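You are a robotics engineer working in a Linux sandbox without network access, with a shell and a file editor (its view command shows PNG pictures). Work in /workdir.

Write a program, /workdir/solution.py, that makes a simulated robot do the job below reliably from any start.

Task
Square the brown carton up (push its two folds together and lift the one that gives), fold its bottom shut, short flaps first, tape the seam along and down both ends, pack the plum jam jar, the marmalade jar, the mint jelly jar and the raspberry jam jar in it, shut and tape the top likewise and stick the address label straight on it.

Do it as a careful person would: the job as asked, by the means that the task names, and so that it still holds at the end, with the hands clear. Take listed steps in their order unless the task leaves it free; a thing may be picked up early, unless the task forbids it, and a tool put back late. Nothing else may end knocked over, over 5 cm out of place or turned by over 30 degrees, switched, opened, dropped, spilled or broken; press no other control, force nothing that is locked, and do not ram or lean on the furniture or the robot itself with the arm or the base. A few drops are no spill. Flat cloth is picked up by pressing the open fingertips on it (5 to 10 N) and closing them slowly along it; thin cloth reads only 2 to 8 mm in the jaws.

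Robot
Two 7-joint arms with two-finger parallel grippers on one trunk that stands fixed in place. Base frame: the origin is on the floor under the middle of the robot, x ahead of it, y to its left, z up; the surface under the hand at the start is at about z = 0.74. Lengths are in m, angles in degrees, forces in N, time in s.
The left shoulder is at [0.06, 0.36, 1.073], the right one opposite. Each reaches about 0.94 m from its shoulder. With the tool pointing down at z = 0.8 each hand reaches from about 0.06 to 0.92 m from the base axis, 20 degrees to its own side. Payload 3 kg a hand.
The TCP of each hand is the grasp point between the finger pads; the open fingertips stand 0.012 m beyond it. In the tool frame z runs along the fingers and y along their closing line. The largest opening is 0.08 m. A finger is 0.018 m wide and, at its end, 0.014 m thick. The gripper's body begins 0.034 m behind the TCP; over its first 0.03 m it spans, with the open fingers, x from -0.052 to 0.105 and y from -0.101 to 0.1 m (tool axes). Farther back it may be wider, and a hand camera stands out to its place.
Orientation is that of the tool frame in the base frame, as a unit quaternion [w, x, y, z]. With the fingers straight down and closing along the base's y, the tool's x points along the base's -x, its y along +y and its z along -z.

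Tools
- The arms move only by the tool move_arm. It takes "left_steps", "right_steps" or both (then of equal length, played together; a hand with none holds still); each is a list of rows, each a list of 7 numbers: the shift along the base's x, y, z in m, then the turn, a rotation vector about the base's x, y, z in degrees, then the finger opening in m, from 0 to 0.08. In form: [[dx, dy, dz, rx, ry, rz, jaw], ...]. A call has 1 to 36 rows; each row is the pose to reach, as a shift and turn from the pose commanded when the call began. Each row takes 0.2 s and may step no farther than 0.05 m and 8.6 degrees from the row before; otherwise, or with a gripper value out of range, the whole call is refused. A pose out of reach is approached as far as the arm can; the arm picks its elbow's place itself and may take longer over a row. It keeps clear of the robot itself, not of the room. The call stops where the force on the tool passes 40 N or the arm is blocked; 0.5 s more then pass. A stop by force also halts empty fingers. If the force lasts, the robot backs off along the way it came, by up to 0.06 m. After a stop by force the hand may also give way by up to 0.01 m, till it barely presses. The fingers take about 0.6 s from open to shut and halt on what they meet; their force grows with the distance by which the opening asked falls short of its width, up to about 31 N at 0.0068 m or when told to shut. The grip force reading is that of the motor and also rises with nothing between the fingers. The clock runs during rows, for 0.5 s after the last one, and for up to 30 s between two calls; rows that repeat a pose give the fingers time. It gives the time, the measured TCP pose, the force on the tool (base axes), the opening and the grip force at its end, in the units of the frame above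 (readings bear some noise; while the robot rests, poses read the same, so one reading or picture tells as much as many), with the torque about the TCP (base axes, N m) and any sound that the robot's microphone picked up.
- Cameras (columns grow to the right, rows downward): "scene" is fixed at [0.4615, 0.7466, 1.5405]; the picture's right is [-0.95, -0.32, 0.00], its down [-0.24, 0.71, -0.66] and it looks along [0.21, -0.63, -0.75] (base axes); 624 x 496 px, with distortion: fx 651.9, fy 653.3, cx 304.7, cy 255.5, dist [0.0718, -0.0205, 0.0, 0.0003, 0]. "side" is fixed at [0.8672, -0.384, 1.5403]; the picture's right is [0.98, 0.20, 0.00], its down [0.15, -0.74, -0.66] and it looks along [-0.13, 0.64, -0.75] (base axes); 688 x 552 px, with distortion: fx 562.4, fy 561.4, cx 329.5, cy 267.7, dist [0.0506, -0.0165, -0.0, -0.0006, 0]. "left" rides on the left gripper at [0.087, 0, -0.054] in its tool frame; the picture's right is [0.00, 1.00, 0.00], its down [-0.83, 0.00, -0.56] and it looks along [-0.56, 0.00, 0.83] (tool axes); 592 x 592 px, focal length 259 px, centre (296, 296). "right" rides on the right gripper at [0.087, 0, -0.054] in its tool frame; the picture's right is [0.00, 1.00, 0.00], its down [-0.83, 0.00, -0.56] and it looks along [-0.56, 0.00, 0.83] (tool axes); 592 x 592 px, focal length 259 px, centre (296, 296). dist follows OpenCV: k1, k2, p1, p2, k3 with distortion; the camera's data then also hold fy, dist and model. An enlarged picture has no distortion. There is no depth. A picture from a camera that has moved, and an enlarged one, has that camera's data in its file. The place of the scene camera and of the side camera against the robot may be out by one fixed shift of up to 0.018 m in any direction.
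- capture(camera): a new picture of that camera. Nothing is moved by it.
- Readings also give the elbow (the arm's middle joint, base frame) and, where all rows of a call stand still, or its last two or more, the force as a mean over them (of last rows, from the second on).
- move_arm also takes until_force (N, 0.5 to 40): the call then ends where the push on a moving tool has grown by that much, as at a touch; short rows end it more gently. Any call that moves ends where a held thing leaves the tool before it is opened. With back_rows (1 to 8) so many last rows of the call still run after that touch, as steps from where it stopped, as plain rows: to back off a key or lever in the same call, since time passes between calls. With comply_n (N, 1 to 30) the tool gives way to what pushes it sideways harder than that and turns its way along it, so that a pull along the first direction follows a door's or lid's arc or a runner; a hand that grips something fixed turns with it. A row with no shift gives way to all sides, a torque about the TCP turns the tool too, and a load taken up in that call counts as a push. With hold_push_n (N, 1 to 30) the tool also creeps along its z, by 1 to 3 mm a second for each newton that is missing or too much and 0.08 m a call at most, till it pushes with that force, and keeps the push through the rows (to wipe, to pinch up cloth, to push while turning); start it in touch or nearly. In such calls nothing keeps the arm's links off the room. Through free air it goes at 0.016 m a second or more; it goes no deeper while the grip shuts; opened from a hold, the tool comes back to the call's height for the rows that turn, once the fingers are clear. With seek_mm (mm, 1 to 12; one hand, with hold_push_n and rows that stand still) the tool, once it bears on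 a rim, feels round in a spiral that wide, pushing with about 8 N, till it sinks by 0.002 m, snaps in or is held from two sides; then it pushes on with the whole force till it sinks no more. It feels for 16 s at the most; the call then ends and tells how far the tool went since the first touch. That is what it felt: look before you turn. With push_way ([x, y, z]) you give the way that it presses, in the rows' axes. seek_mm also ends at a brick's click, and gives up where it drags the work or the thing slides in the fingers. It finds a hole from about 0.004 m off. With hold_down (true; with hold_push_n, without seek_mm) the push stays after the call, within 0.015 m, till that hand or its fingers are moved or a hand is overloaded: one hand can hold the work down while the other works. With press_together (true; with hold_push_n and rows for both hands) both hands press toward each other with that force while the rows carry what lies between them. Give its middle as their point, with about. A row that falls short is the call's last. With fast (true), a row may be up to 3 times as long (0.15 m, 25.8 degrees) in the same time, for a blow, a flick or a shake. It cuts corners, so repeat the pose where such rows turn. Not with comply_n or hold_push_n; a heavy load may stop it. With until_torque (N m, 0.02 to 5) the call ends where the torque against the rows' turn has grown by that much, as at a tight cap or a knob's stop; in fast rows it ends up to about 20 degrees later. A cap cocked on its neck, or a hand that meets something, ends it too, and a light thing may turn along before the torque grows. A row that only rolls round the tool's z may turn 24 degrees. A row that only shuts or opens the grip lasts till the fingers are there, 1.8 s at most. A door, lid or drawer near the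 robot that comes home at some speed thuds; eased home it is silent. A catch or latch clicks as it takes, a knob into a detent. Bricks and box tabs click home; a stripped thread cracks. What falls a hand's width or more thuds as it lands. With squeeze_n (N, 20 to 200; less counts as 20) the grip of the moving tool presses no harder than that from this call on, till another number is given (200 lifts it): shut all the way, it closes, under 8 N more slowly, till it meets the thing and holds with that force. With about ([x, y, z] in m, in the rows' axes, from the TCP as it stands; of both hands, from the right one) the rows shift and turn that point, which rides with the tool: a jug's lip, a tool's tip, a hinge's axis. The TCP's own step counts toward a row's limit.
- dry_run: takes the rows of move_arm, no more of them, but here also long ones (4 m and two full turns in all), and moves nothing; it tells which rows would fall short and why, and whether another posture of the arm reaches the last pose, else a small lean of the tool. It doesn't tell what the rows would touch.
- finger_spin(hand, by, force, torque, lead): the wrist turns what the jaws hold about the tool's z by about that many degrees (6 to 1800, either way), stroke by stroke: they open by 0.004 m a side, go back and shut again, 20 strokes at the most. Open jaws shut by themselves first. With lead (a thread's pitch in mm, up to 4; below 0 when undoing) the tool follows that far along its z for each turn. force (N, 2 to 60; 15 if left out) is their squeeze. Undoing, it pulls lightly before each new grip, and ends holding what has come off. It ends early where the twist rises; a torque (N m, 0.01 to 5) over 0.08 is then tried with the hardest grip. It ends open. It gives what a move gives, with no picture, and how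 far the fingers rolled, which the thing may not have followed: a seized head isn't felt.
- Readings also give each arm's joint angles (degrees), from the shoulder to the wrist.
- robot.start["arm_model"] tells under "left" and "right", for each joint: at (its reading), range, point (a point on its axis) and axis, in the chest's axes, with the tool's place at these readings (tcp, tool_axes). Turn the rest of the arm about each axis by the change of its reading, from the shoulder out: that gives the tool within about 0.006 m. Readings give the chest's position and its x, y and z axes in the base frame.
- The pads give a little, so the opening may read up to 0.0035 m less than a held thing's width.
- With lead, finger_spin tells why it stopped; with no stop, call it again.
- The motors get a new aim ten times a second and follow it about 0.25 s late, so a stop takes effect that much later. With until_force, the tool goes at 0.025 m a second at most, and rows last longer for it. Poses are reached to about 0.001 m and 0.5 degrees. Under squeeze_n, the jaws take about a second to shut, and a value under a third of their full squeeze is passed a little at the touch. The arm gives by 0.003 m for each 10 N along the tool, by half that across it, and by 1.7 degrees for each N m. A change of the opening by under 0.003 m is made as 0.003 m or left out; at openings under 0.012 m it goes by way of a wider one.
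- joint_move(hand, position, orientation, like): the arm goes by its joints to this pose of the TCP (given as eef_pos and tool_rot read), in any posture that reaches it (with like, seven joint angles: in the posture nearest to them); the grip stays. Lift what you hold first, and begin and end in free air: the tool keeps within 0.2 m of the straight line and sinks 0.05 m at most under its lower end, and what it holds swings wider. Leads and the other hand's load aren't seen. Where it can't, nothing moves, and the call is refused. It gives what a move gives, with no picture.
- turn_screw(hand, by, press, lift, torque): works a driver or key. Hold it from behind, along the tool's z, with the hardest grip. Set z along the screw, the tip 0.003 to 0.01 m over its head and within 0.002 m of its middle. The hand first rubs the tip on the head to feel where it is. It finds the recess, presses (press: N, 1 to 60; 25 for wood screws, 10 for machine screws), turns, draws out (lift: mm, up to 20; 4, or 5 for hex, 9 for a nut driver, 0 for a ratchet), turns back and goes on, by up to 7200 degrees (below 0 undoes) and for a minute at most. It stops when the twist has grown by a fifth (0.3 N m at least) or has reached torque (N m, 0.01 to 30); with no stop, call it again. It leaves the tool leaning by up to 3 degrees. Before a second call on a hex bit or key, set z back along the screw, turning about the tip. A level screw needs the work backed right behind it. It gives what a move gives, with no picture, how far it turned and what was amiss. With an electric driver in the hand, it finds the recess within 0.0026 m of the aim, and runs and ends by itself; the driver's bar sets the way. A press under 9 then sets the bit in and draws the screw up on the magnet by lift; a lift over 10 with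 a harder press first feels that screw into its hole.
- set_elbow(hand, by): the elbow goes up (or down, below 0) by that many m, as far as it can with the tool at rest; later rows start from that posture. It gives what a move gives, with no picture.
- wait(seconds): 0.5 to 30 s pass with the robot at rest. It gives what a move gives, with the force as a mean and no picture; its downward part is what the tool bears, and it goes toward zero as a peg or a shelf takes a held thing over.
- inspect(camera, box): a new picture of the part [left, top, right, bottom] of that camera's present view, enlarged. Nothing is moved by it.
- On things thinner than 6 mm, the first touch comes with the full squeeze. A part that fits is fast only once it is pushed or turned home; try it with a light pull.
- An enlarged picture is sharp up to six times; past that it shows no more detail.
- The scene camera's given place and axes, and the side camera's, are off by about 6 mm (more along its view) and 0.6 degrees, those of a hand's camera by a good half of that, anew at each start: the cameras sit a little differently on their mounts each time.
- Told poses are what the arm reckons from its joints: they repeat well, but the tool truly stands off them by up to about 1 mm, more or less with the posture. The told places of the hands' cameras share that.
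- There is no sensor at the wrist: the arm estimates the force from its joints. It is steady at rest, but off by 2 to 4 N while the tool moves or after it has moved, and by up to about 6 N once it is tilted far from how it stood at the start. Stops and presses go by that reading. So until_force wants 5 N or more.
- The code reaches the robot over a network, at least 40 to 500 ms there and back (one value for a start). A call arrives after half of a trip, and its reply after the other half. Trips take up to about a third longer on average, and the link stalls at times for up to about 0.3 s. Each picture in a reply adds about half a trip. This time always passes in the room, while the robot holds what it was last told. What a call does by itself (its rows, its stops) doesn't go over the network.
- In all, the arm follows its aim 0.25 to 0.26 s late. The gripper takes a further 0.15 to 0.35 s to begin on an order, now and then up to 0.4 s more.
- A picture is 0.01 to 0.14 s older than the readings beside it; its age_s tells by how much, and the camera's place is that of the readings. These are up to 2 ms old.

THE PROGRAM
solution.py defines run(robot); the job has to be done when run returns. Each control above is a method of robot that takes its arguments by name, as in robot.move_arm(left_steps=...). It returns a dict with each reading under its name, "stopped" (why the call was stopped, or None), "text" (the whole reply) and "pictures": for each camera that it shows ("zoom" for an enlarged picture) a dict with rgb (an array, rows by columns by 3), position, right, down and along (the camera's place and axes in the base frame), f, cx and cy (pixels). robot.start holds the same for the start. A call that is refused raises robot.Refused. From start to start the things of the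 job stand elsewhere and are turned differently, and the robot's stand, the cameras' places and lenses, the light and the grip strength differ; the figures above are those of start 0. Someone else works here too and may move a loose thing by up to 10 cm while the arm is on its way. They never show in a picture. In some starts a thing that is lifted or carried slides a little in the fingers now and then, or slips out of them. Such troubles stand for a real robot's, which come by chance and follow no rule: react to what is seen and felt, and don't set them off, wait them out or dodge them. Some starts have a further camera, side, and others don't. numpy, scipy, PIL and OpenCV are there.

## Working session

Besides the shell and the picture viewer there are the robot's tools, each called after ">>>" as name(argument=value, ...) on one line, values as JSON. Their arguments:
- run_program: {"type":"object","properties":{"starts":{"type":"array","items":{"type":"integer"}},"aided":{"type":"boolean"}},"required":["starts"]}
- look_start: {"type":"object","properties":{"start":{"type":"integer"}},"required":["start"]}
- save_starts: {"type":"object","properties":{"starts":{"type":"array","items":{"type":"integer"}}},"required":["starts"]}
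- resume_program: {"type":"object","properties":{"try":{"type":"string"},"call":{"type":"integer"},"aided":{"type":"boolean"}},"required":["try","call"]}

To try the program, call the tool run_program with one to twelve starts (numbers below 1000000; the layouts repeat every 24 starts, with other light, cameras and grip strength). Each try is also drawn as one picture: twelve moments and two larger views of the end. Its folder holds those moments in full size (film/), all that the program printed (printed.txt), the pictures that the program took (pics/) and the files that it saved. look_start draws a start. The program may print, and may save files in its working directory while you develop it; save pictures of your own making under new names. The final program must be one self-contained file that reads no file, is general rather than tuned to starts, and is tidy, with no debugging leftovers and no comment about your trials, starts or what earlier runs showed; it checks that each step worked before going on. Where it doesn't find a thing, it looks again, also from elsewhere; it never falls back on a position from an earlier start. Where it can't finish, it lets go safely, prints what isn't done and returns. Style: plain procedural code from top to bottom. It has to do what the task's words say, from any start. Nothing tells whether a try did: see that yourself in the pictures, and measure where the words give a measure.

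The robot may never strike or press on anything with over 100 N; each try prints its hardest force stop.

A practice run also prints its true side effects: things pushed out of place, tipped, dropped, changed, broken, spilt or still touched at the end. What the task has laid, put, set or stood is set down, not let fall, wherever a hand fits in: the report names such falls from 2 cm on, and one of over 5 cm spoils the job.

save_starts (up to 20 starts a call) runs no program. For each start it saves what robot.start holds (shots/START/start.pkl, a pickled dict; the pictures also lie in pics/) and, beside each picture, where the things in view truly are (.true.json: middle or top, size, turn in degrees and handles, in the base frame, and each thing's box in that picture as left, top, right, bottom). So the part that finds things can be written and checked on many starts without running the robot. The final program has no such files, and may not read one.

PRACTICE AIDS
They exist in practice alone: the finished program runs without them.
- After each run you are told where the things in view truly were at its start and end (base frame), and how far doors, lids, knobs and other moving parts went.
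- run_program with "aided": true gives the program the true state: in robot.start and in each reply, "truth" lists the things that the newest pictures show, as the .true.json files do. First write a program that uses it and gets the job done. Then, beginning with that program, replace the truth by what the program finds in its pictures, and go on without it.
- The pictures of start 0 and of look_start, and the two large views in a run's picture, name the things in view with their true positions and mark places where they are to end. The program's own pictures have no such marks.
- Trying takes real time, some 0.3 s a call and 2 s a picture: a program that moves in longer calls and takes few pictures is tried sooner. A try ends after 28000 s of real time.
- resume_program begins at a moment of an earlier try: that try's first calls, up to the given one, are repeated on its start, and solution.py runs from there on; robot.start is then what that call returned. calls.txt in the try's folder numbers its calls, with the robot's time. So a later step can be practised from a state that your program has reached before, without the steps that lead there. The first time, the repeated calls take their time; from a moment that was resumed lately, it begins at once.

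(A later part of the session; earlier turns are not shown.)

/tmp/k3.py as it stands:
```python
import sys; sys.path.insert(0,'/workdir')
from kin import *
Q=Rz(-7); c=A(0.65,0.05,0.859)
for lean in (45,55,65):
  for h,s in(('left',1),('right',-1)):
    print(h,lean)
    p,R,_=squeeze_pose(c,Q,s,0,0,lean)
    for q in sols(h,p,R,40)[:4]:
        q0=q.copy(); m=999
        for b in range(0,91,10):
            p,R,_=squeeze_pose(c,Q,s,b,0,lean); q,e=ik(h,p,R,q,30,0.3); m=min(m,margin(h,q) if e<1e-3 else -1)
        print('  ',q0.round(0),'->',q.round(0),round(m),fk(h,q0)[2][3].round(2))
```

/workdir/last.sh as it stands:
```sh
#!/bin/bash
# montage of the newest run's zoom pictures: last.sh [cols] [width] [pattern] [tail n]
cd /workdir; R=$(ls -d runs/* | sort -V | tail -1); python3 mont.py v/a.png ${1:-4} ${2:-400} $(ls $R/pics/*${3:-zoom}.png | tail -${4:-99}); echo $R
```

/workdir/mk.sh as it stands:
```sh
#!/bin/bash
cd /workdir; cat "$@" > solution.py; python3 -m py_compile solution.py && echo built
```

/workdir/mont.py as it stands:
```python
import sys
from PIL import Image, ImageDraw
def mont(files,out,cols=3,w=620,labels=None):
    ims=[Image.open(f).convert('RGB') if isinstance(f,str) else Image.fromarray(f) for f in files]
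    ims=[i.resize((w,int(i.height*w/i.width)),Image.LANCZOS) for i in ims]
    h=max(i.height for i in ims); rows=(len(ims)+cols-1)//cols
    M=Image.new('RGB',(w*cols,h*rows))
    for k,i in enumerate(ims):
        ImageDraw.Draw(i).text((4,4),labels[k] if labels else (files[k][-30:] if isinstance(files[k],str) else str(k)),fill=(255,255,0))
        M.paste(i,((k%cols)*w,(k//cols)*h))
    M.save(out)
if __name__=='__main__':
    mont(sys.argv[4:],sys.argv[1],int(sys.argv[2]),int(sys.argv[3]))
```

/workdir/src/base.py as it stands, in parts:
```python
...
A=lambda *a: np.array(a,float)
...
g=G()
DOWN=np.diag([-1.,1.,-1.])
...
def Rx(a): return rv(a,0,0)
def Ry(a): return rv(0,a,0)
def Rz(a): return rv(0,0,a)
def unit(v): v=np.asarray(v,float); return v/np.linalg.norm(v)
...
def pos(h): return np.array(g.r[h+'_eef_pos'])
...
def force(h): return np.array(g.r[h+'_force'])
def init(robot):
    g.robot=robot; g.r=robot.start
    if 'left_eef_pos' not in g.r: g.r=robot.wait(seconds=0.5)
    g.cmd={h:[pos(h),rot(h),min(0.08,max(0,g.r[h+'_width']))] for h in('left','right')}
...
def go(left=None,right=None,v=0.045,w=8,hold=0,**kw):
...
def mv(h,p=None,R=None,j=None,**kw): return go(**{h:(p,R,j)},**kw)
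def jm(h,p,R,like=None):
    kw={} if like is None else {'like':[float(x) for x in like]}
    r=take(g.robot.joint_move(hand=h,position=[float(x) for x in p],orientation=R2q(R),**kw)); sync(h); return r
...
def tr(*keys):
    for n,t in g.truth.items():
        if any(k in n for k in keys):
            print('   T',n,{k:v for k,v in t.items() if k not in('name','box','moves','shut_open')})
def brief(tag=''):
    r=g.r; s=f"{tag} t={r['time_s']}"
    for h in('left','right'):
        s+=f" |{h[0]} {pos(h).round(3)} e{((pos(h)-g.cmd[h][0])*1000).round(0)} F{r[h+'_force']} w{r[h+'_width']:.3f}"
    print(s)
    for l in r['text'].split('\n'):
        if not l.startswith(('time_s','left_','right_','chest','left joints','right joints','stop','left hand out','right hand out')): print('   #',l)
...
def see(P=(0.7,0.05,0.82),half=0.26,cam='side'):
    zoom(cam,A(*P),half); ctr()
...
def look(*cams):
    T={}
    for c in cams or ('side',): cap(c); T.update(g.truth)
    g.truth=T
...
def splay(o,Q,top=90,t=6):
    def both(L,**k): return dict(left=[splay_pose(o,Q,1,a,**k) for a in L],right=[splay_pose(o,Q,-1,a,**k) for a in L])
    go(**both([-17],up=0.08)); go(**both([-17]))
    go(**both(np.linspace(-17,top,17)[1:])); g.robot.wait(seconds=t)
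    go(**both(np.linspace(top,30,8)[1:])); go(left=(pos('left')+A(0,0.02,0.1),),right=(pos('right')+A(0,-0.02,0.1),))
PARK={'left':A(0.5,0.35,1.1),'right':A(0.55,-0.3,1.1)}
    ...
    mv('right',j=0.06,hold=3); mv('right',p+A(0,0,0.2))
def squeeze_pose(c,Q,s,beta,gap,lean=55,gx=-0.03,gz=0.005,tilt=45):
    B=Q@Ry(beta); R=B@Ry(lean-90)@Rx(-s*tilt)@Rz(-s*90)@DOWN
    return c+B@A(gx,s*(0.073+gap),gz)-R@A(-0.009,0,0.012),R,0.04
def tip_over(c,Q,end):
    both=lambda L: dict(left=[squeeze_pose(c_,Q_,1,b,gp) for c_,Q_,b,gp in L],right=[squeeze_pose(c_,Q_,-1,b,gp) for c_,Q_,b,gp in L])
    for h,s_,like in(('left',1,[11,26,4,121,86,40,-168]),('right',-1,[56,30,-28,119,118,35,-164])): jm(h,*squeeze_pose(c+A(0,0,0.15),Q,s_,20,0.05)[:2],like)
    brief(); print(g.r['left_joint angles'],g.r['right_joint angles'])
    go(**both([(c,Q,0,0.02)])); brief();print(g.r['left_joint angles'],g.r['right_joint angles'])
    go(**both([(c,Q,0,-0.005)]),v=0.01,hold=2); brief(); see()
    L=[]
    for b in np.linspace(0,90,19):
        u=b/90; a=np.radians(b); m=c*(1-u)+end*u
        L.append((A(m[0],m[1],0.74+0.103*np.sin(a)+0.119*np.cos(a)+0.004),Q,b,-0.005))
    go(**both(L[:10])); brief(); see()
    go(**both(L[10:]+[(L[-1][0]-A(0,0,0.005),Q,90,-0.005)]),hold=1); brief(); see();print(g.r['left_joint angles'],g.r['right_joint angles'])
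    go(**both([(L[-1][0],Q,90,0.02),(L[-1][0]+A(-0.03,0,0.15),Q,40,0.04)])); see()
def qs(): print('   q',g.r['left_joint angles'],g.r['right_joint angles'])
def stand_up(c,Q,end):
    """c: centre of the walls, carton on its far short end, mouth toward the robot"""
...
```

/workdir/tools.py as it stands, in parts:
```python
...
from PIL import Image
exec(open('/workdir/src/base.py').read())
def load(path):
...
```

>>> resume_program(try="runs/031_start17", call=161, aided=true)

```text
start 17: the program ran to its end; ended at 302 s after 26 calls; force stops 0; side effects: jp carton front bottom is still touched; picture: runs/034_start17/film.png
truly, at the start (base frame, m): brown carton middle [0.74, 0.12, 0.742], turned -90.0 degrees; plum jam jar middle [0.615, 0.32, 0.773], turned -100.0 degrees; brown carton inside top [0.698, 0.12, 0.813], turned -90.0 degrees; marmalade jar middle [0.615, 0.405, 0.773], turned -88.0 degrees; mint jelly jar middle [0.7, 0.32, 0.773], turned -76.0 degrees; raspberry jam jar middle [0.7, 0.405, 0.773], turned -64.0 degrees; address label middle [0.808, 0.37, 0.815], turned -90.0 degrees; brown carton back bottom flap middle [0.656, -0.02, 0.751], turned to 0.0 degrees (shut 90.0, open 0.0); brown carton right bottom flap middle [0.66, -0.05, 0.744], turned to -0.0 degrees (shut 90.0, open 0.0); brown carton back wall middle [0.74, -0.02, 0.751], turned to 178.0 degrees (shut 90.0, open 0.0); brown carton front bottom flap middle [0.656, 0.12, 0.742], turned to 0.0 degrees (shut 90.0, open 0.0); brown carton back top flap middle [0.824, -0.02, 0.751], turned to 0.0 degrees (shut 90.0, open 0.0); brown carton left bottom flap middle [0.66, 0.15, 0.748], turned to 0.0 degrees (shut 90.0, open 0.0); brown carton left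 wall middle [0.74, 0.15, 0.748], turned to 2.0 degrees (shut 90.0, open 0.0); brown carton front top flap middle [0.824, 0.12, 0.742], turned to 0.0 degrees (shut 90.0, open 0.0); brown carton left top flap middle [0.82, 0.15, 0.748], turned to 0.0 degrees (shut 90.0, open 0.0)
truly, at the end (base frame, m): brown carton middle [0.676, 0.137, 0.859], turned 172.0 degrees; plum jam jar middle [0.615, 0.323, 0.773], turned -99.0 degrees; brown carton inside top [0.665, 0.066, 0.901], turned 172.0 degrees; marmalade jar middle [0.615, 0.405, 0.773], turned -88.0 degrees; mint jelly jar middle [0.7, 0.32, 0.773], turned -76.0 degrees; raspberry jam jar middle [0.7, 0.405, 0.773], turned -64.0 degrees; address label middle [0.808, 0.37, 0.815], turned -90.0 degrees; brown carton front bottom flap middle [0.67, 0.101, 0.907], turned to 90.3 degrees (shut 90.0, open 0.0); brown carton left bottom flap middle [0.728, 0.058, 0.903], turned to 90.0 degrees (shut 90.0, open 0.0); brown carton right bottom flap middle [0.596, 0.074, 0.903], turned to 90.0 degrees (shut 90.0, open 0.0); brown carton back bottom flap middle [0.654, 0.031, 0.907], turned to 90.3 degrees (shut 90.0, open 0.0); brown carton left wall middle [0.763, 0.051, 0.859], turned to 87.5 degrees (shut 90.0, open 0.0); brown carton right wall middle [0.561, 0.081, 0.859], turned to 87.5 degrees (shut 90.0, open 0.0); brown carton back wall middle [0.649, -0.005, 0.859], turned to 92.5 degrees (shut 90.0, open 0.0); brown carton front top flap middle [0.675, 0.136, 0.775], turned to 0.7 degrees (shut 90.0, open 0.0); brown carton left top flap middle [0.763, 0.051, 0.779], turned to 0.0 degrees (shut 90.0, open 0.0)
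truly, parts that move: brown carton back bottom flap turns from 90 (shut) to 0 (open) degrees: 0 at the start, 0 to 90.3 on the way, 90.3 at the end; brown carton right bottom flap turns from 90 (shut) to 0 (open) degrees: -0 at the start, -0 to 90 on the way, 90 at the end; brown carton back wall turns from 90 (shut) to 0 (open) degrees: 178 at the start, 92.4 to 178 on the way, 92.5 at the end; brown carton front bottom flap turns from 90 (shut) to 0 (open) degrees: 0 at the start, 0 to 90.3 on the way, 90.3 at the end; brown carton back top flap turns from 90 (shut) to 0 (open) degrees: 0 at the start, -0.4 to 0.6 on the way, 0.6 at the end; brown carton left bottom flap turns from 90 (shut) to 0 (open) degrees: 0 at the start, 0 to 90 on the way, 90 at the end; brown carton left wall turns from 90 (shut) to 0 (open) degrees: 2 at the start, 2 to 87.6 on the way, 87.5 at the end; brown carton front top flap turns from 90 (shut) to 0 (open) degrees: 0 at the start, 0 to 1.5 on the way, 0.7 at the end
closed [0.5, 9.0, 0.9] [-2.4, -8.7, -0.6] [0.63  0.156 0.866] [ 0.608 -0.018  0.865]
   down [0.4, 9.9, 0.7] [-0.8, -9.4, -0.1] [0.63  0.156 0.854] [ 0.609 -0.018  0.853]
roll [1.1, 6.7, -1.1] [-0.2, -5.0, -0.2] [0.633 0.161 0.868] [ 0.61  -0.024  0.868]
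   down [-0.6, 4.8, 7.1] [-2.7, -8.4, 7.8] [0.633 0.162 0.859] [ 0.611 -0.023  0.859]
hard [1.3, 20.8, 0.5] [-3.1, -19.6, -0.1] [0.63  0.157 0.866] [ 0.61  -0.018  0.864]
   down [1.9, 19.8, 0.9] [-1.7, -18.5, -1.6] [0.63  0.156 0.854] [ 0.61  -0.018  0.852]
tilt75 [1.3, 10.4, -0.1] [-2.4, -8.1, 0.7] [0.634 0.156 0.86 ] [ 0.613 -0.018  0.86 ]
   down [-1.5, 10.8, 5.4] [-3.9, -9.3, 4.4] [0.634 0.156 0.851] [ 0.613 -0.018  0.849]
top [-0.6, 0.9, 6.1] [-1.3, 0.9, -1.1] [0.657 0.119 0.924] [ 0.609 -0.082  1.01 ]
      C[0.661, 0.136, 0.859] y172.0 t90 bbf=90 bw=92 fbf=90 ftf=1 lbf=90 ltf=0 lw=88 rbf=90 rw=88 
drag [-2.6, 0.0, 5.6] [-1.5, 1.1, -1.1] [0.671 0.119 0.924] [ 0.609 -0.082  1.01 ]
      C[0.676, 0.137, 0.859] y172.0 t90 bbf=90 bw=92 fbf=90 ftf=1 lbf=90 ltf=0 lw=88 rbf=90 rw=88
```

```bash
cd /workdir && cat > src/e1.py <<'E'
def run(robot):
    init(robot)
    Q=Rz(-7); c=A(0.653,0.064,0.859)+Q@A(-0.003,0,0)
    def trial(tag,tilt=45,j=0.04,roll=0,gp=-0.005,gz=0.005):
        def one(s,dz,gp):
            p,R,_=squeeze_pose(c+A(0,0,dz),Q,s,0,gp,tilt=tilt,gz=gz)
            if roll:
                tip=p+R@A(-0.009,0,0.012); w=unit(np.cross(Q[:,1],R[:,1])); M=Rot.from_rotvec(w*roll,degrees=True).as_matrix(); R=M@R; p=tip-R@A(-0.009,0,0.012)+Q@A(0,s*(j/2)*np.sin(np.radians(abs(roll))),0)
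            return p,R,j
        both=lambda dz,gp: dict(left=one(1,dz,gp),right=one(-1,dz,gp))
        go(**both(0,0.012),hold=1); go(**both(0,gp),v=0.01,hold=2); a=force('left'),force('right'),pos('left')[1]-pos('right')[1]
        go(**both(-0.012,gp),v=0.004,hold=1); print(tag,a[0][1],a[1][1],round(a[2],4),'->',force('left')[1:],force('right')[1:])
        go(**both(0,0.012))
    for t in(60,64,68,72,76): trial(f'tilt{t}',tilt=t,gz=0.02)
    for r in(1,2,4,7): trial(f'roll{r}',roll=r)
    trial('again')
    go(left=(pos('left')+A(0,0.02,0.15),),right=(pos('right')+A(0,-0.05,0.15),))
    go(left=[(A(0.615,0.405,0.95),DOWN,0.07),(A(0.615,0.405,0.805),)]); mv('left',j=0,hold=3); brief(); mv('left',A(0.615,0.405,0.85),v=0.02,hold=2); brief(); g.robot.wait(seconds=2); print(g.r['left_force']); look(); tr('marm')
E
./mk.sh src/base.py src/e1.py
```

```text
built
```

>>> resume_program(try="runs/031_start17", call=161, aided=true)

```text
start 17: the program ran to its end; ended at 329 s after 46 calls; force stops 0; side effects: jp orange is still touched; picture: runs/035_start17/film.png
truly, at the start (base frame, m): brown carton middle [0.74, 0.12, 0.742], turned -90.0 degrees; plum jam jar middle [0.615, 0.32, 0.773], turned -100.0 degrees; brown carton inside top [0.698, 0.12, 0.813], turned -90.0 degrees; marmalade jar middle [0.615, 0.405, 0.773], turned -88.0 degrees; mint jelly jar middle [0.7, 0.32, 0.773], turned -76.0 degrees; raspberry jam jar middle [0.7, 0.405, 0.773], turned -64.0 degrees; address label middle [0.808, 0.37, 0.815], turned -90.0 degrees; brown carton back bottom flap middle [0.656, -0.02, 0.751], turned to 0.0 degrees (shut 90.0, open 0.0); brown carton right bottom flap middle [0.66, -0.05, 0.744], turned to -0.0 degrees (shut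 90.0, open 0.0); brown carton back wall middle [0.74, -0.02, 0.751], turned to 178.0 degrees (shut 90.0, open 0.0); brown carton front bottom flap middle [0.656, 0.12, 0.742], turned to 0.0 degrees (shut 90.0, open 0.0); brown carton back top flap middle [0.824, -0.02, 0.751], turned to 0.0 degrees (shut 90.0, open 0.0); brown carton left bottom flap middle [0.66, 0.15, 0.748], turned to 0.0 degrees (shut 90.0, open 0.0); brown carton left wall middle [0.74, 0.15, 0.748], turned to 2.0 degrees (shut 90.0, open 0.0); brown carton front top flap middle [0.824, 0.12, 0.742], turned to 0.0 degrees (shut 90.0, open 0.0); brown carton left top flap middle [0.82, 0.15, 0.748], turned to 0.0 degrees (shut 90.0, open 0.0)
truly, at the end (base frame, m): brown carton middle [0.662, 0.136, 0.859], turned 173.0 degrees; plum jam jar middle [0.615, 0.323, 0.773], turned -99.0 degrees; brown carton inside top [0.653, 0.065, 0.901], turned 173.0 degrees; marmalade jar middle [0.616, 0.406, 0.819], turned -88.0 degrees; mint jelly jar middle [0.7, 0.32, 0.773], turned -76.0 degrees; raspberry jam jar middle [0.7, 0.405, 0.773], turned -64.0 degrees; address label middle [0.808, 0.37, 0.815], turned -90.0 degrees; brown carton back bottom flap middle [0.643, 0.029, 0.907], turned to 90.3 degrees (shut 90.0, open 0.0); brown carton back wall middle [0.638, -0.006, 0.859], turned to 92.5 degrees (shut 90.0, open 0.0); brown carton right bottom flap middle [0.584, 0.072, 0.903], turned to 89.9 degrees (shut 90.0, open 0.0); brown carton left bottom flap middle [0.716, 0.058, 0.903], turned to 89.9 degrees (shut 90.0, open 0.0); brown carton front bottom flap middle [0.657, 0.1, 0.907], turned to 90.3 degrees (shut 90.0, open 0.0); brown carton right wall middle [0.549, 0.077, 0.859], turned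 to 87.5 degrees (shut 90.0, open 0.0); label feeder middle [0.841, 0.37, 0.777], turned -90.0 degrees; brown carton left wall middle [0.751, 0.052, 0.859], turned to 87.5 degrees (shut 90.0, open 0.0); brown carton back top flap middle [0.638, -0.006, 0.775], turned to 0.2 degrees (shut 90.0, open 0.0)
truly, parts that move: brown carton back bottom flap turns from 90 (shut) to 0 (open) degrees: 0 at the start, 0 to 90.3 on the way, 90.3 at the end; brown carton right bottom flap turns from 90 (shut) to 0 (open) degrees: -0 at the start, -0 to 90 on the way, 89.9 at the end; brown carton back wall turns from 90 (shut) to 0 (open) degrees: 178 at the start, 92.4 to 178 on the way, 92.5 at the end; brown carton front bottom flap turns from 90 (shut) to 0 (open) degrees: 0 at the start, 0 to 90.3 on the way, 90.3 at the end; brown carton back top flap turns from 90 (shut) to 0 (open) degrees: 0 at the start, -0.4 to 0.2 on the way, 0.2 at the end; brown carton left bottom flap turns from 90 (shut) to 0 (open) degrees: 0 at the start, 0 to 90 on the way, 89.9 at the end; brown carton left wall turns from 90 (shut) to 0 (open) degrees: 2 at the start, 2 to 87.6 on the way, 87.5 at the end; brown carton front top flap turns from 90 (shut) to 0 (open) degrees: 0 at the start, 0 to 1.5 on the way, 0.4 at the end
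tilt60 8.7 -10.7 0.1752 -> [9.4 1. ] [-8.5 -0.6]
tilt64 8.4 -8.8 0.1751 -> [7.9 0.1] [-6.  0.]
tilt68 8.7 -9.0 0.1746 -> [9.  1.7] [-6.5 -0.3]
tilt72 10.2 -8.3 0.1739 -> [10.1  7.4] [-8.6  4.5]
tilt76 9.7 -9.6 0.1732 -> [10.   7.2] [-8.5  4.1]
roll1 8.6 -7.9 0.1747 -> [9.2 1.5] [-7.7 -0.5]
roll2 9.5 -8.0 0.1756 -> [7.7 0.6] [-6.  -0.1]
roll4 9.7 -9.8 0.1772 -> [8.4 1. ] [-7.2 -0.8]
roll7 10.4 -9.5 0.1796 -> [9.1 0.9] [-7.9 -0.1]
again 8.8 -9.8 0.175 -> [9.3 2.4] [-7.4  0.8]
 t=324.5 |l [0.614 0.406 0.805] e[-1.  1. -0.] F[-0.4, 0.2, 1.0] w0.050 |r [ 0.605 -0.079  1.015] e[-1.  1. -0.] F[-0.2, 1.1, -1.5] w0.040
 t=326.1 |l [0.615 0.406 0.85 ] e[0. 1. 0.] F[-0.5, 0.6, -1.4] w0.050 |r [ 0.605 -0.079  1.015] e[-1.  1. -0.] F[0.3, 0.9, -1.7] w0.040
[-0.5, 0.6, -1.4]
   T marmalade jar {'centre': [0.616, 0.406, 0.819], 'size': [0.052, 0.052, 0.067], 'yaw': -88.0, 'tilt': 1, 'foot_top_z': [0.785, 0.852]}
```

```bash
cd /workdir
python3 - <<'E'
s=open('/workdir/src/base.py').read()
a=s.index('def squeeze_pose'); b=s.index('def tip_over')
s=s[:a]+'''def squeeze_pose(c,Q,s,beta,gap,lean=45,gx=-0.035,gz=0.016,tilt=78):
    B=Q@Ry(beta); R=B@Ry(lean-90)@Rx(-s*tilt)@Rz(s*90)@DOWN
    return c+B@A(gx,s*(0.073+gap),gz)-R@A(0.009,0,0.012),R,0.04
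'''+s[b:]
open('/workdir/src/base.py','w').write(s)
E
sed -i 's/for lean in (45,55,65)/for lean in (30,45,60)/' /tmp/k3.py && python3 /tmp/k3.py
```

```text
left 30
   [ 12.  39. -10. 113.  97.  87. -32.] -> [ 9. 48. -9. 92. 80. 93. 70.] 49 [0.32 0.32 1.27]
   [ -9.  40.  14. 113.  87.  75. -32.] -> [-4. 47.  9. 92. 70. 85. 72.] 47 [0.32 0.38 1.27]
   [ 39.  48. -40. 114. 112. 104. -28.] -> [ 24.  51. -27.  91.  91. 103.  69.] 48 [0.31 0.23 1.24]
   [-44.  57.  53. 114.  61.  49. -25.] -> [-22.  52.  32.  93.  55.  74.  76.] 42 [0.32 0.52 1.2 ]
right 30
   [-27.  49.  49. 118. 104.  44. -49.] -> [-21.  49.  42. 106.  74.  51.  68.] 50 [ 0.33 -0.43  1.24]
   [ 18.  34.  -0. 121. 121.  70. -39.] -> [  6.  40.   9. 105.  92.  69.  66.] 44 [ 0.29 -0.28  1.29]
   [ 50.  40. -33. 123. 132.  84. -30.] -> [ 26.  41. -14. 105. 102.  80.  67.] 33 [ 0.26 -0.19  1.27]
   [ 137.  -73. -111.  117.   88.   20.  -52.] -> [ 143.  -65. -118.  108.   51.   35.   77.] 21 [ 0.34 -0.52  1.14]
left 45
   [ -6.  39.  10. 112.  86.  75. -16.] -> [-2. 49.  5. 89. 71. 90. 87.] 32 [0.32 0.37 1.27]
   [ 25.  42. -25. 112. 100.  93. -15.] -> [ 16.  51. -19.  89.  85. 102.  85.] 34 [0.31 0.28 1.26]
   [ 43.  50. -45. 113. 112. 106. -12.] -> [ 24.  54. -29.  89.  92. 107.  85.] 34 [0.3  0.21 1.23]
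   [-46.  58.  55. 115.  55.  47.  -6.] -> [-21.  54.  30.  91.  55.  78.  92.] 27 [0.31 0.52 1.2 ]
right 45
   [-12.  40.  33. 119. 107.  53. -28.] -> [-13.  46.  31. 104.  79.  60.  82.] 37 [ 0.32 -0.37  1.27]
   [ 17.  34.   1. 120. 117.  68. -23.] -> [  6.  42.   9. 103.  90.  72.  81.] 38 [ 0.29 -0.29  1.29]
   [-33.  55.  56. 117.  96.  35. -32.] -> [-22.  51.  42. 104.  71.  54.  84.] 35 [ 0.34 -0.46  1.22]
   [ 56.  42. -39. 122. 131.  86. -12.] -> [ 28.  43. -18. 104. 103.  85.  82.] 34 [ 0.25 -0.18  1.27]
left 60
   [ 11.  39.  -9. 111.  90.  84.   0.] -> [  8.  51.  -9.  87.  79. 100. 100.] 19 [0.32 0.32 1.27]
   [-17.  41.  23. 111.  76.  69.   2.] -> [ -7.  51.  11.  87.  67.  91. 103.] 16 [0.32 0.41 1.26]
   [ 46.  53. -50. 112. 112. 109.   4.] -> [ 23.  56. -29.  86.  93. 111. 100.] 19 [0.3  0.2  1.22]
   [-44.  57.  54. 114.  53.  49.  11.] -> [-18.  54.  26.  88.  58.  84. 105.] 14 [0.32 0.51 1.21]
right 60
   [ -8.  38.  28. 118. 105.  54. -10.] -> [-10.  47.  27. 102.  80.  66.  97.] 22 [ 0.32 -0.36  1.28]
   [ 23.  34.  -5. 119. 115.  69.  -5.] -> [  9.  43.   4. 102.  92.  78.  96.] 23 [ 0.29 -0.27  1.29]
   [-33.  54.  56. 117.  91.  33. -13.] -> [-20.  51.  39. 103.  72.  59.  98.] 21 [ 0.34 -0.45  1.22]
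   [ 44.  37. -27. 120. 122.  79.  -0.] -> [ 21.  43. -10. 102.  99.  85.  96.] 23 [ 0.27 -0.21  1.28]
```

```bash
cd /workdir && python3 - <<'E'
s=open('src/base.py').read()
s=s.replace("[11,26,4,121,86,40,-168]","[5,30,0,112,90,80,0]").replace("[56,30,-28,119,118,35,-164]","[10,30,5,120,115,65,-5]")
s=s.replace("squeeze_pose(c+A(0,0,0.15),Q,s_,20,0.05)","squeeze_pose(c+A(0,0,0.13),Q,s_,30,0.05)")
open('src/base.py','w').write(s)
E
cat > src/e1.py <<'E'
def run(robot):
    init(robot)
    Q=Rz(-7); c=A(0.653,0.064,0.859)+Q@A(-0.003,0,0)
    tip_over(c,Q,A(0.65,0.04,0))
    if abs(g.truth['brown carton']['centre'][2]-0.843)>0.005: return
    jm('left',PARK['left'],DOWN,[-6,-10,4,130,3,50,-5])
    stand_up(A(0.65,0.04,0.843),Q,A(0.64,0.04,0))
E
./mk.sh src/base.py src/e1.py
```

```text
built
```

>>> resume_program(try="runs/030_start17", call=158, aided=true)

```text
start 17: the program ran to its end; ended at 300 s after 24 calls; force stops 0; side effects: none; picture: runs/036_start17/film.png
truly, at the start (base frame, m): brown carton middle [0.74, 0.12, 0.742], turned -90.0 degrees; plum jam jar middle [0.615, 0.32, 0.773], turned -100.0 degrees; brown carton inside top [0.698, 0.12, 0.813], turned -90.0 degrees; marmalade jar middle [0.615, 0.405, 0.773], turned -88.0 degrees; mint jelly jar middle [0.7, 0.32, 0.773], turned -76.0 degrees; raspberry jam jar middle [0.7, 0.405, 0.773], turned -64.0 degrees; address label middle [0.808, 0.37, 0.815], turned -90.0 degrees; brown carton back bottom flap middle [0.656, -0.02, 0.751], turned to 0.0 degrees (shut 90.0, open 0.0); brown carton right bottom flap middle [0.66, -0.05, 0.744], turned to -0.0 degrees (shut 90.0, open 0.0); brown carton back wall middle [0.74, -0.02, 0.751], turned to 178.0 degrees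 (shut 90.0, open 0.0); brown carton front bottom flap middle [0.656, 0.12, 0.742], turned to 0.0 degrees (shut 90.0, open 0.0); brown carton back top flap middle [0.824, -0.02, 0.751], turned to 0.0 degrees (shut 90.0, open 0.0); brown carton left bottom flap middle [0.66, 0.15, 0.748], turned to 0.0 degrees (shut 90.0, open 0.0); brown carton left wall middle [0.74, 0.15, 0.748], turned to 2.0 degrees (shut 90.0, open 0.0); brown carton front top flap middle [0.824, 0.12, 0.742], turned to 0.0 degrees (shut 90.0, open 0.0); brown carton left top flap middle [0.82, 0.15, 0.748], turned to 0.0 degrees (shut 90.0, open 0.0)
truly, at the end (base frame, m): brown carton middle [0.646, 0.112, 0.79], turned -7.0 degrees; plum jam jar middle [0.615, 0.323, 0.773], turned -99.0 degrees; brown carton inside top [0.637, 0.041, 0.748], turned -7.0 degrees; marmalade jar middle [0.615, 0.405, 0.773], turned -88.0 degrees; mint jelly jar middle [0.7, 0.32, 0.773], turned -76.0 degrees; raspberry jam jar middle [0.7, 0.405, 0.773], turned -64.0 degrees; address label middle [0.808, 0.37, 0.815], turned -90.0 degrees; brown carton back top flap middle [0.633, -0.031, 0.874], turned to 0.0 degrees (shut 90.0, open 0.0); brown carton right top flap middle [0.741, 0.027, 0.87], turned to -0.0 degrees (shut 90.0, open 0.0); brown carton left top flap middle [0.539, 0.053, 0.87], turned to 0.4 degrees (shut 90.0, open 0.0); brown carton front top flap middle [0.646, 0.111, 0.874], turned to 1.5 degrees (shut 90.0, open 0.0); brown carton back wall middle [0.633, -0.031, 0.79], turned to 92.4 degrees (shut 90.0, open 0.0); brown carton right wall middle [0.741, 0.027, 0.79], turned to 87.6 degrees (shut 90.0, open 0.0); brown carton left wall middle [0.539, 0.053, 0.79], turned to 87.6 degrees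 (shut 90.0, open 0.0); brown carton back bottom flap middle [0.638, 0.004, 0.742], turned to 90.3 degrees (shut 90.0, open 0.0); brown carton right bottom flap middle [0.705, 0.03, 0.746], turned to 90.0 degrees (shut 90.0, open 0.0)
truly, parts that move: brown carton back bottom flap turns from 90 (shut) to 0 (open) degrees: 0 at the start, 0 to 90.3 on the way, 90.3 at the end; brown carton right bottom flap turns from 90 (shut) to 0 (open) degrees: -0 at the start, -0 to 90 on the way, 90 at the end; brown carton back wall turns from 90 (shut) to 0 (open) degrees: 178 at the start, 92.4 to 178 on the way, 92.4 at the end; brown carton front bottom flap turns from 90 (shut) to 0 (open) degrees: 0 at the start, 0 to 90.3 on the way, 90.3 at the end; brown carton back top flap turns from 90 (shut) to 0 (open) degrees: 0 at the start, -0.8 to 0 on the way, 0 at the end; brown carton left bottom flap turns from 90 (shut) to 0 (open) degrees: 0 at the start, 0 to 90 on the way, 90 at the end; brown carton left wall turns from 90 (shut) to 0 (open) degrees: 2 at the start, 2 to 87.6 on the way, 87.6 at the end; brown carton front top flap turns from 90 (shut) to 0 (open) degrees: 0 at the start, 0 to 1.5 on the way, 1.5 at the end
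[-0.8, 0.2, 0.3] w0.060
[9.8, 25.3, -15.6, 109.8, 80.7, 92.3, 28.8] [-12.0, 17.1, 27.9, 123.6, 96.7, 58.9, 25.2]
 t=268.7 |l [0.633 0.175 0.87 ] e[ 0.  1. -0.] F[0.1, -0.3, 0.7] w0.040 |r [ 0.607 -0.037  0.871] e[-0.  0.  0.] F[-0.1, -0.2, 0.6] w0.040
[9.9, 39.4, -11.9, 111.5, 91.4, 88.2, -15.8] [-6.9, 37.2, 25.8, 119.4, 109.0, 57.1, -27.4]
 t=270.3 |l [0.632 0.155 0.87 ] e[ 2.  6. -0.] F[-0.7, 10.3, 0.9] w0.040 |r [ 0.611 -0.018  0.87 ] e[ 1. -5. -0.] F[-0.8, -10.7, 0.0] w0.040
      C[0.663, 0.136, 0.859] y173.0 t90 bbf=90 btf=-0 bw=92 fbf=90 ftf=2 lbf=90 rbf=90 rtf=-0 rw=88 
 t=273.2 |l [0.648 0.14  0.93 ] e[ 2.  5. -1.] F[-0.1, 9.3, -0.3] w0.040 |r [ 0.628 -0.032  0.93 ] e[ 1. -5. -0.] F[-2.7, -9.3, -0.5] w0.040
      C[0.662, 0.123, 0.898] y173.0 t90 bbf=90 btf=-0 bw=92 fbf=90 ftf=2 lbf=90 rbf=90 rtf=-0 rw=88 
 t=276.1 |l [0.674 0.125 0.875] e[3. 5. 3.] F[1.5, 7.5, 6.9] w0.039 |r [ 0.652 -0.048  0.874] e[ 1. -6.  2.] F[-4.8, -11.2, 4.1] w0.040
      C[0.661, 0.111, 0.844] y-96.0 t91 bbf=90 btf=-0 bw=92 fbf=90 ftf=2 lbf=90 lw=88 rbf=90 rtf=-0 rw=88 
[10.8, 51.4, -10.2, 87.9, 81.4, 96.3, 84.4] [-7.8, 46.1, 23.5, 102.8, 82.3, 65.3, 79.6]
      C[0.661, 0.11, 0.844] y-98.0 t92 bbf=90 btf=-0 bw=92 fbf=90 ftf=2 lbf=90 ltf=0 rbf=90 rtf=-0 rw=88 
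   q [-3.5, -20.0, 4.6, 135.4, 1.4, 64.5, 0.1] [52.7, 2.5, 6.8, 142.8, -109.7, 77.3, -32.6]
 t=289.3 |l [0.5  0.35 1.1 ] e[ 0.  0. -0.] F[-0.6, 0.0, -0.3] w0.040 |r [ 0.536 -0.018  0.843] e[ 0. -0. -0.] F[0.2, -0.7, -1.2] w0.030
   q [-3.6, -19.9, 4.5, 135.4, 1.4, 64.5, 0.1] [49.6, 36.9, 2.6, 127.8, -120.8, 83.4, -13.9]
      C[0.661, 0.11, 0.844] y-98.0 t92 bbf=90 btf=-0 bw=92 ftf=2 lbf=90 ltf=0 lw=88 rbf=90 rtf=-0 rw=88 
 t=291.2 |l [0.5  0.35 1.1 ] e[ 0.  0. -0.] F[-0.6, 0.0, -0.2] w0.040 |r [ 0.535 -0.018  0.844] e[0. 0. 1.] F[1.1, 0.5, 1.5] w0.003
 t=293.8 |l [0.5  0.35 1.1 ] e[ 0.  0. -0.] F[-0.1, 1.6, 0.2] w0.040 |r [ 0.561 -0.022  0.923] e[ 0. -0. -0.] F[0.1, -1.6, -2.2] w0.003
      C[0.651, 0.111, 0.845] y-7.0 t90 bbf=90 btf=-0 bw=92 ftf=2 lbf=90 ltf=0 lw=88 rbf=90 rtf=-0 rw=88 
 t=296.5 |l [0.5  0.35 1.1 ] e[ 0.  0. -0.] F[-0.4, 1.6, 0.1] w0.040 |r [ 0.631 -0.032  0.898] e[ 0. -1.  2.] F[1.1, -1.5, 3.8] w0.003
   q [-3.6, -19.9, 4.5, 135.4, 1.4, 64.5, 0.1] [8.6, 33.0, 23.8, 101.4, -16.2, 49.0, -133.1]
      C[0.646, 0.111, 0.792] y-7.0 t90 bbf=90 btf=-0 bw=92 ftf=2 lbf=90 ltf=0 lw=88 rbf=90 rtf=-0 rw=88 
      C[0.646, 0.112, 0.79] y-7.0 t90 bbf=90 btf=0 bw=92 ftf=2 lbf=90 ltf=0 lw=88 rbf=90 rtf=-0 rw=88
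```

```bash
cd /workdir && ./last.sh 4 400 zoom 8
```

```text
runs/036_start17
```

View /workdir/v/a.png

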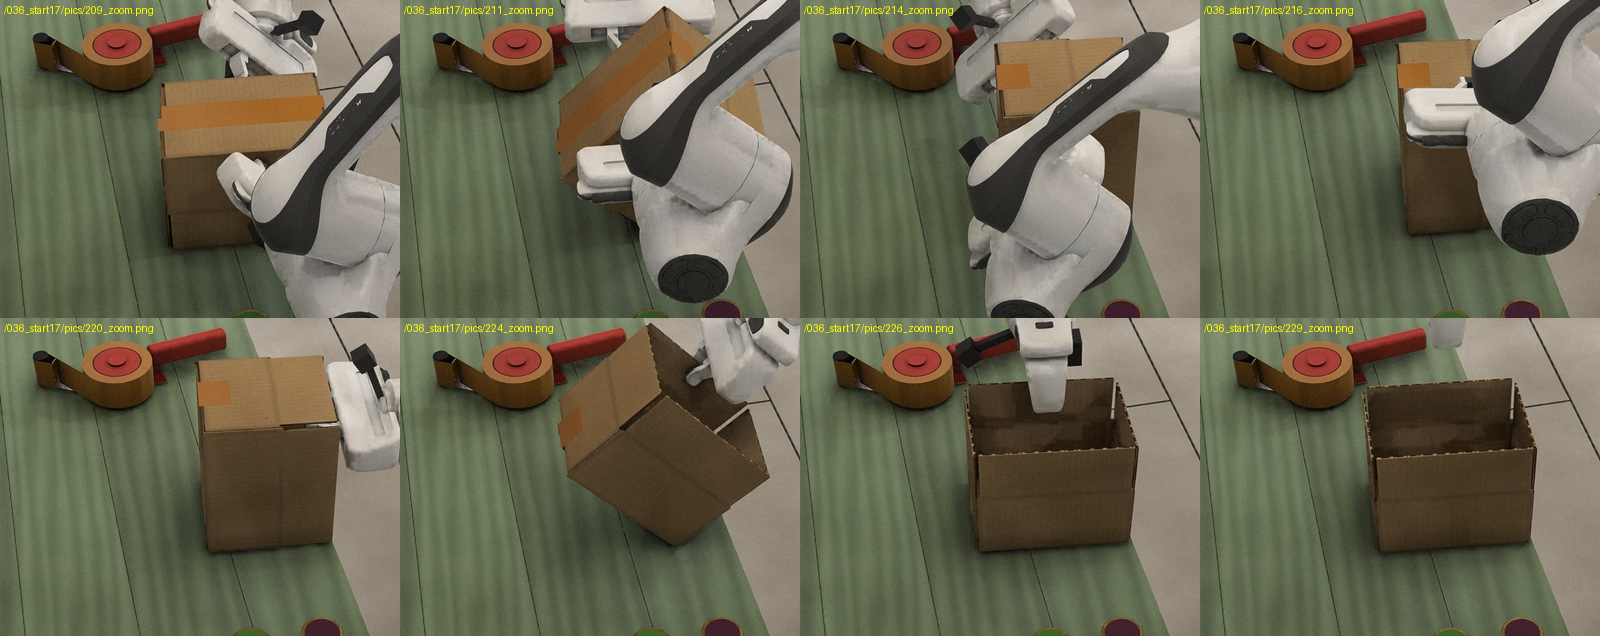

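```bash
cd /workdir
cat >> src/base.py <<'E'
def splay_short(o,Q,top=95,t=6):
    def P(s,phi,up=0):
        a=np.radians(phi); lean=10 if s<0 else 20*np.clip(phi,0,60)/60
        R=Q@Ry(-lean)@Rz(180 if s>0 else 0)@DOWN
        tip=o+Q@A(s*(0.0985+0.055*np.sin(a)),0,0.055*np.cos(a)-0.004+up)
        return tip-R@A(0.009,0,0.012),R,0.05
    both=lambda L,**k: dict(left=[P(-1,a,**k) for a in L],right=[P(1,a,**k) for a in L])
    p=P(1,-14,0.1); jm('right',p[0],p[1],[20,25,10,100,0,50,-140]); p=P(-1,-14,0.1); jm('left',p[0],p[1],[-30,0,0,130,0,50,-30]); qs()
    go(**both([-14])); brief()
    go(**both(np.linspace(-14,top,17)[1:])); brief(); qs(); g.robot.wait(seconds=t); see()
    go(**both(np.linspace(top,30,8)[1:])); go(left=(pos('left')+A(0,0.0,0.1),),right=(pos('right')+A(0,0,0.1),))
def pack(o,Q,jar,sx,sy,tilt=12):
    R0=Q@Rz(sy*90)@DOWN; top=A(jar[0],jar[1],0.805)
    go(left=[(top+A(0,0,0.18),R0,0.068),(top,)]); mv('left',j=0,hold=2); mv('left',top+A(0,0,0.18)); brief('held')
    T=Q@Ry(-sx*tilt)@Q.T; R=T@R0
    edge=A(o[0],o[1],0.7475)+Q@A(sx*(0.046-0.026),sy*0.031,0)
    p=edge+T@Q@A(sx*0.026,0,0.065)
    go(left=[(p+A(0,0,0.17),R),(p+A(0,0,0.02),)]); mv('left',p,v=0.01,hold=1); brief('down'); see(half=0.2)
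    mv('left',p+Q@A(sx*0.005,0,0),j=0.07,hold=2); mv('left',p+A(0,0,0.17))
E
cat > src/e1.py <<'E'
def run(robot):
    init(robot)
    Q=Rz(-7); o=A(0.637,0.041,0.838)
    jm('right',A(0.62,-0.1,1.05),Q@Rz(90)@DOWN,[20,10,5,120,0,50,-50])
    splay(o,Q); see()
    splay_short(o,Q); jm('right',PARK['right'],DOWN,[6,-10,-4,130,-3,50,5]); see()
    t=g.truth['brown carton inside']; o=A(*t['top'][:2],0.838); Q=Rz(t['yaw']); print(o,t['yaw'])
    for jar,sx,sy in(((0.615,0.323),1,-1),((0.615,0.405),-1,-1),((0.7,0.32),1,1),((0.7,0.405),-1,1)): pack(o,Q,jar,sx,sy)
    mv('left',PARK['left']); see(half=0.2); tr('jar')
E
./mk.sh src/base.py src/e1.py; tail -1 runs/036_start17/calls.txt
```

```text
built
182 300.4 s inspect
```

>>> resume_program(try="runs/036_start17", call=182, aided=true)

```text
start 17: the program crashed; ended at 321 s after 10 calls; force stops 0; side effects: none; picture: runs/037_start17/film.png
truly, at the start (base frame, m): brown carton middle [0.74, 0.12, 0.742], turned -90.0 degrees; plum jam jar middle [0.615, 0.32, 0.773], turned -100.0 degrees; brown carton inside top [0.698, 0.12, 0.813], turned -90.0 degrees; marmalade jar middle [0.615, 0.405, 0.773], turned -88.0 degrees; mint jelly jar middle [0.7, 0.32, 0.773], turned -76.0 degrees; raspberry jam jar middle [0.7, 0.405, 0.773], turned -64.0 degrees; address label middle [0.808, 0.37, 0.815], turned -90.0 degrees; brown carton back bottom flap middle [0.656, -0.02, 0.751], turned to 0.0 degrees (shut 90.0, open 0.0); brown carton right bottom flap middle [0.66, -0.05, 0.744], turned to -0.0 degrees (shut 90.0, open 0.0); brown carton back wall middle [0.74, -0.02, 0.751], turned to 178.0 degrees (shut 90.0, open 0.0); brown carton front bottom flap middle [0.656, 0.12, 0.742],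 turned to 0.0 degrees (shut 90.0, open 0.0); brown carton back top flap middle [0.824, -0.02, 0.751], turned to 0.0 degrees (shut 90.0, open 0.0); brown carton left bottom flap middle [0.66, 0.15, 0.748], turned to 0.0 degrees (shut 90.0, open 0.0); brown carton left wall middle [0.74, 0.15, 0.748], turned to 2.0 degrees (shut 90.0, open 0.0); brown carton front top flap middle [0.824, 0.12, 0.742], turned to 0.0 degrees (shut 90.0, open 0.0); brown carton left top flap middle [0.82, 0.15, 0.748], turned to 0.0 degrees (shut 90.0, open 0.0)
truly, at the end (base frame, m): brown carton middle [0.644, 0.112, 0.79], turned -7.0 degrees; plum jam jar middle [0.615, 0.323, 0.773], turned -99.0 degrees; brown carton inside top [0.635, 0.04, 0.748], turned -7.0 degrees; marmalade jar middle [0.615, 0.405, 0.773], turned -88.0 degrees; mint jelly jar middle [0.7, 0.32, 0.773], turned -76.0 degrees; raspberry jam jar middle [0.7, 0.405, 0.773], turned -64.0 degrees; address label middle [0.808, 0.37, 0.815], turned -90.0 degrees; brown carton front top flap middle [0.648, 0.14, 0.86], turned to -52.0 degrees (shut 90.0, open 0.0); brown carton back top flap middle [0.629, -0.059, 0.86], turned to -51.2 degrees (shut 90.0, open 0.0); brown carton left top flap middle [0.537, 0.052, 0.87], turned to 0.4 degrees (shut 90.0, open 0.0); brown carton right top flap middle [0.739, 0.028, 0.87], turned to -0.0 degrees (shut 90.0, open 0.0); brown carton back wall middle [0.632, -0.032, 0.79], turned to 92.4 degrees (shut 90.0, open 0.0); brown carton left wall middle [0.537, 0.052, 0.79], turned to 87.6 degrees (shut 90.0, open 0.0); brown carton right wall middle [0.739, 0.028, 0.79], turned to 87.6 degrees (shut 90.0, open 0.0); brown carton front bottom flap middle [0.64, 0.076, 0.742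], turned to 90.3 degrees (shut 90.0, open 0.0); brown carton back bottom flap middle [0.637, 0.004, 0.742], turned to 90.3 degrees (shut 90.0, open 0.0)
truly, parts that move: brown carton back bottom flap turns from 90 (shut) to 0 (open) degrees: 0 at the start, 0 to 90.3 on the way, 90.3 at the end; brown carton right bottom flap turns from 90 (shut) to 0 (open) degrees: -0 at the start, -0 to 90 on the way, 90 at the end; brown carton back wall turns from 90 (shut) to 0 (open) degrees: 178 at the start, 92.4 to 178 on the way, 92.4 at the end; brown carton front bottom flap turns from 90 (shut) to 0 (open) degrees: 0 at the start, 0 to 90.3 on the way, 90.3 at the end; brown carton back top flap turns from 90 (shut) to 0 (open) degrees: 0 at the start, -88.8 to 0 on the way, -51.2 at the end; brown carton left bottom flap turns from 90 (shut) to 0 (open) degrees: 0 at the start, 0 to 90 on the way, 89.9 at the end; brown carton left wall turns from 90 (shut) to 0 (open) degrees: 2 at the start, 2 to 87.6 on the way, 87.6 at the end; brown carton front top flap turns from 90 (shut) to 0 (open) degrees: 0 at the start, -90.1 to 1.5 on the way, -52 at the end
      C[0.644, 0.112, 0.79] y-7.0 t90 bbf=90 btf=-51 bw=92 fbf=90 ftf=-52 lbf=90 ltf=0 lw=88 rtf=-0 rw=88 
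Traceback (most recent call last):
  File "solution.py", line 256, in run
    splay_short(o,Q); jm('right',PARK['right'],DOWN,[6,-10,-4,130,-3,50,5]); see()
    ~~~~~~~~~~~^^^^^
  File "solution.py", line 239, in splay_short
    p=P(1,-14,0.1); jm('right',p[0],p[1],[20,25,10,100,0,50,-140]); p=P(-1,-14,0.1); jm('left',p[0],p[1],[-30,0,0,130,0,50,-30]); qs()
                    ~~^^^^^^^^^^^^^^^^^^^^^^^^^^^^^^^^^^^^^^^^^^^^
  File "solution.py", line 75, in jm
    r=take(g.robot.joint_move(hand=h,position=[float(x) for x in p],orientation=R2q(R),**kw)); sync(h); return r
           ~~~~~~~~~~~~~~~~~~^^^^^^^^^^^^^^^^^^^^^^^^^^^^^^^^^^^^^^^^^^^^^^^^^^^^^^^^^^^^^^^
Refused: it found no way there; nothing moved
```

```bash
cd /workdir && ./last.sh 4 400 zoom 8
```

```text
runs/037_start17
```

View /workdir/v/a.png

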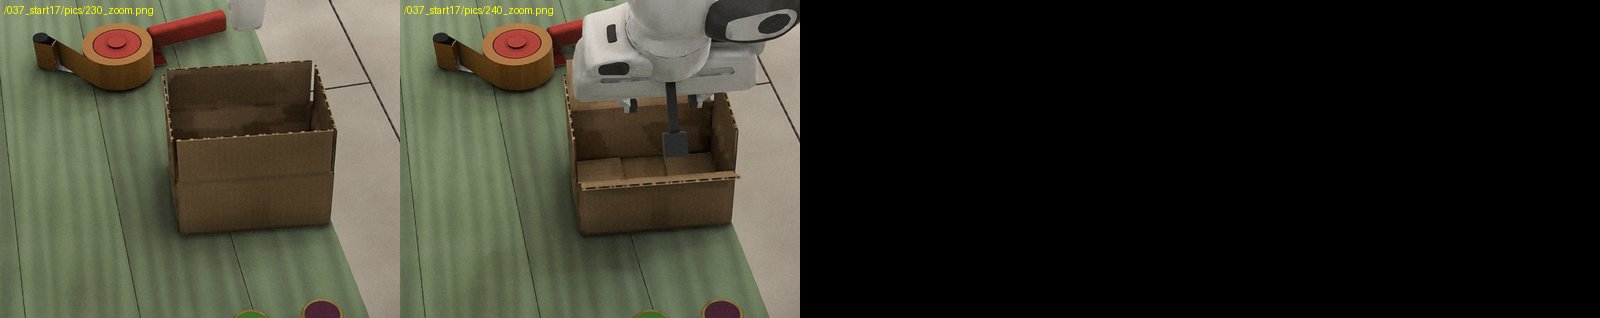

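```bash
cd /workdir && tail -3 runs/037_start17/calls.txt; cat > src/e1.py <<'E'
def run(robot):
    init(robot)
    Q=Rz(-7); o=A(0.635,0.04,0.838)
    mv('left',PARK['left'],DOWN)
    splay_short(o,Q); go(left=(PARK['left'],)); jm('right',PARK['right'],DOWN,[6,-10,-4,130,-3,50,5]); see()
    t=g.truth['brown carton inside']; o=A(*t['top'][:2],0.838); Q=Rz(t['yaw']); print(o,t['yaw'])
    for jar,sx,sy in(((0.615,0.323),1,-1),((0.615,0.405),-1,-1),((0.7,0.32),1,1),((0.7,0.405),-1,1)): pack(o,Q,jar,sx,sy)
    mv('left',PARK['left']); see(half=0.2); tr('jar')
E
./mk.sh src/base.py src/e1.py
```

```text
189 320.9 s move_arm
190 321.0 s capture
191 321.2 s inspect
built
```

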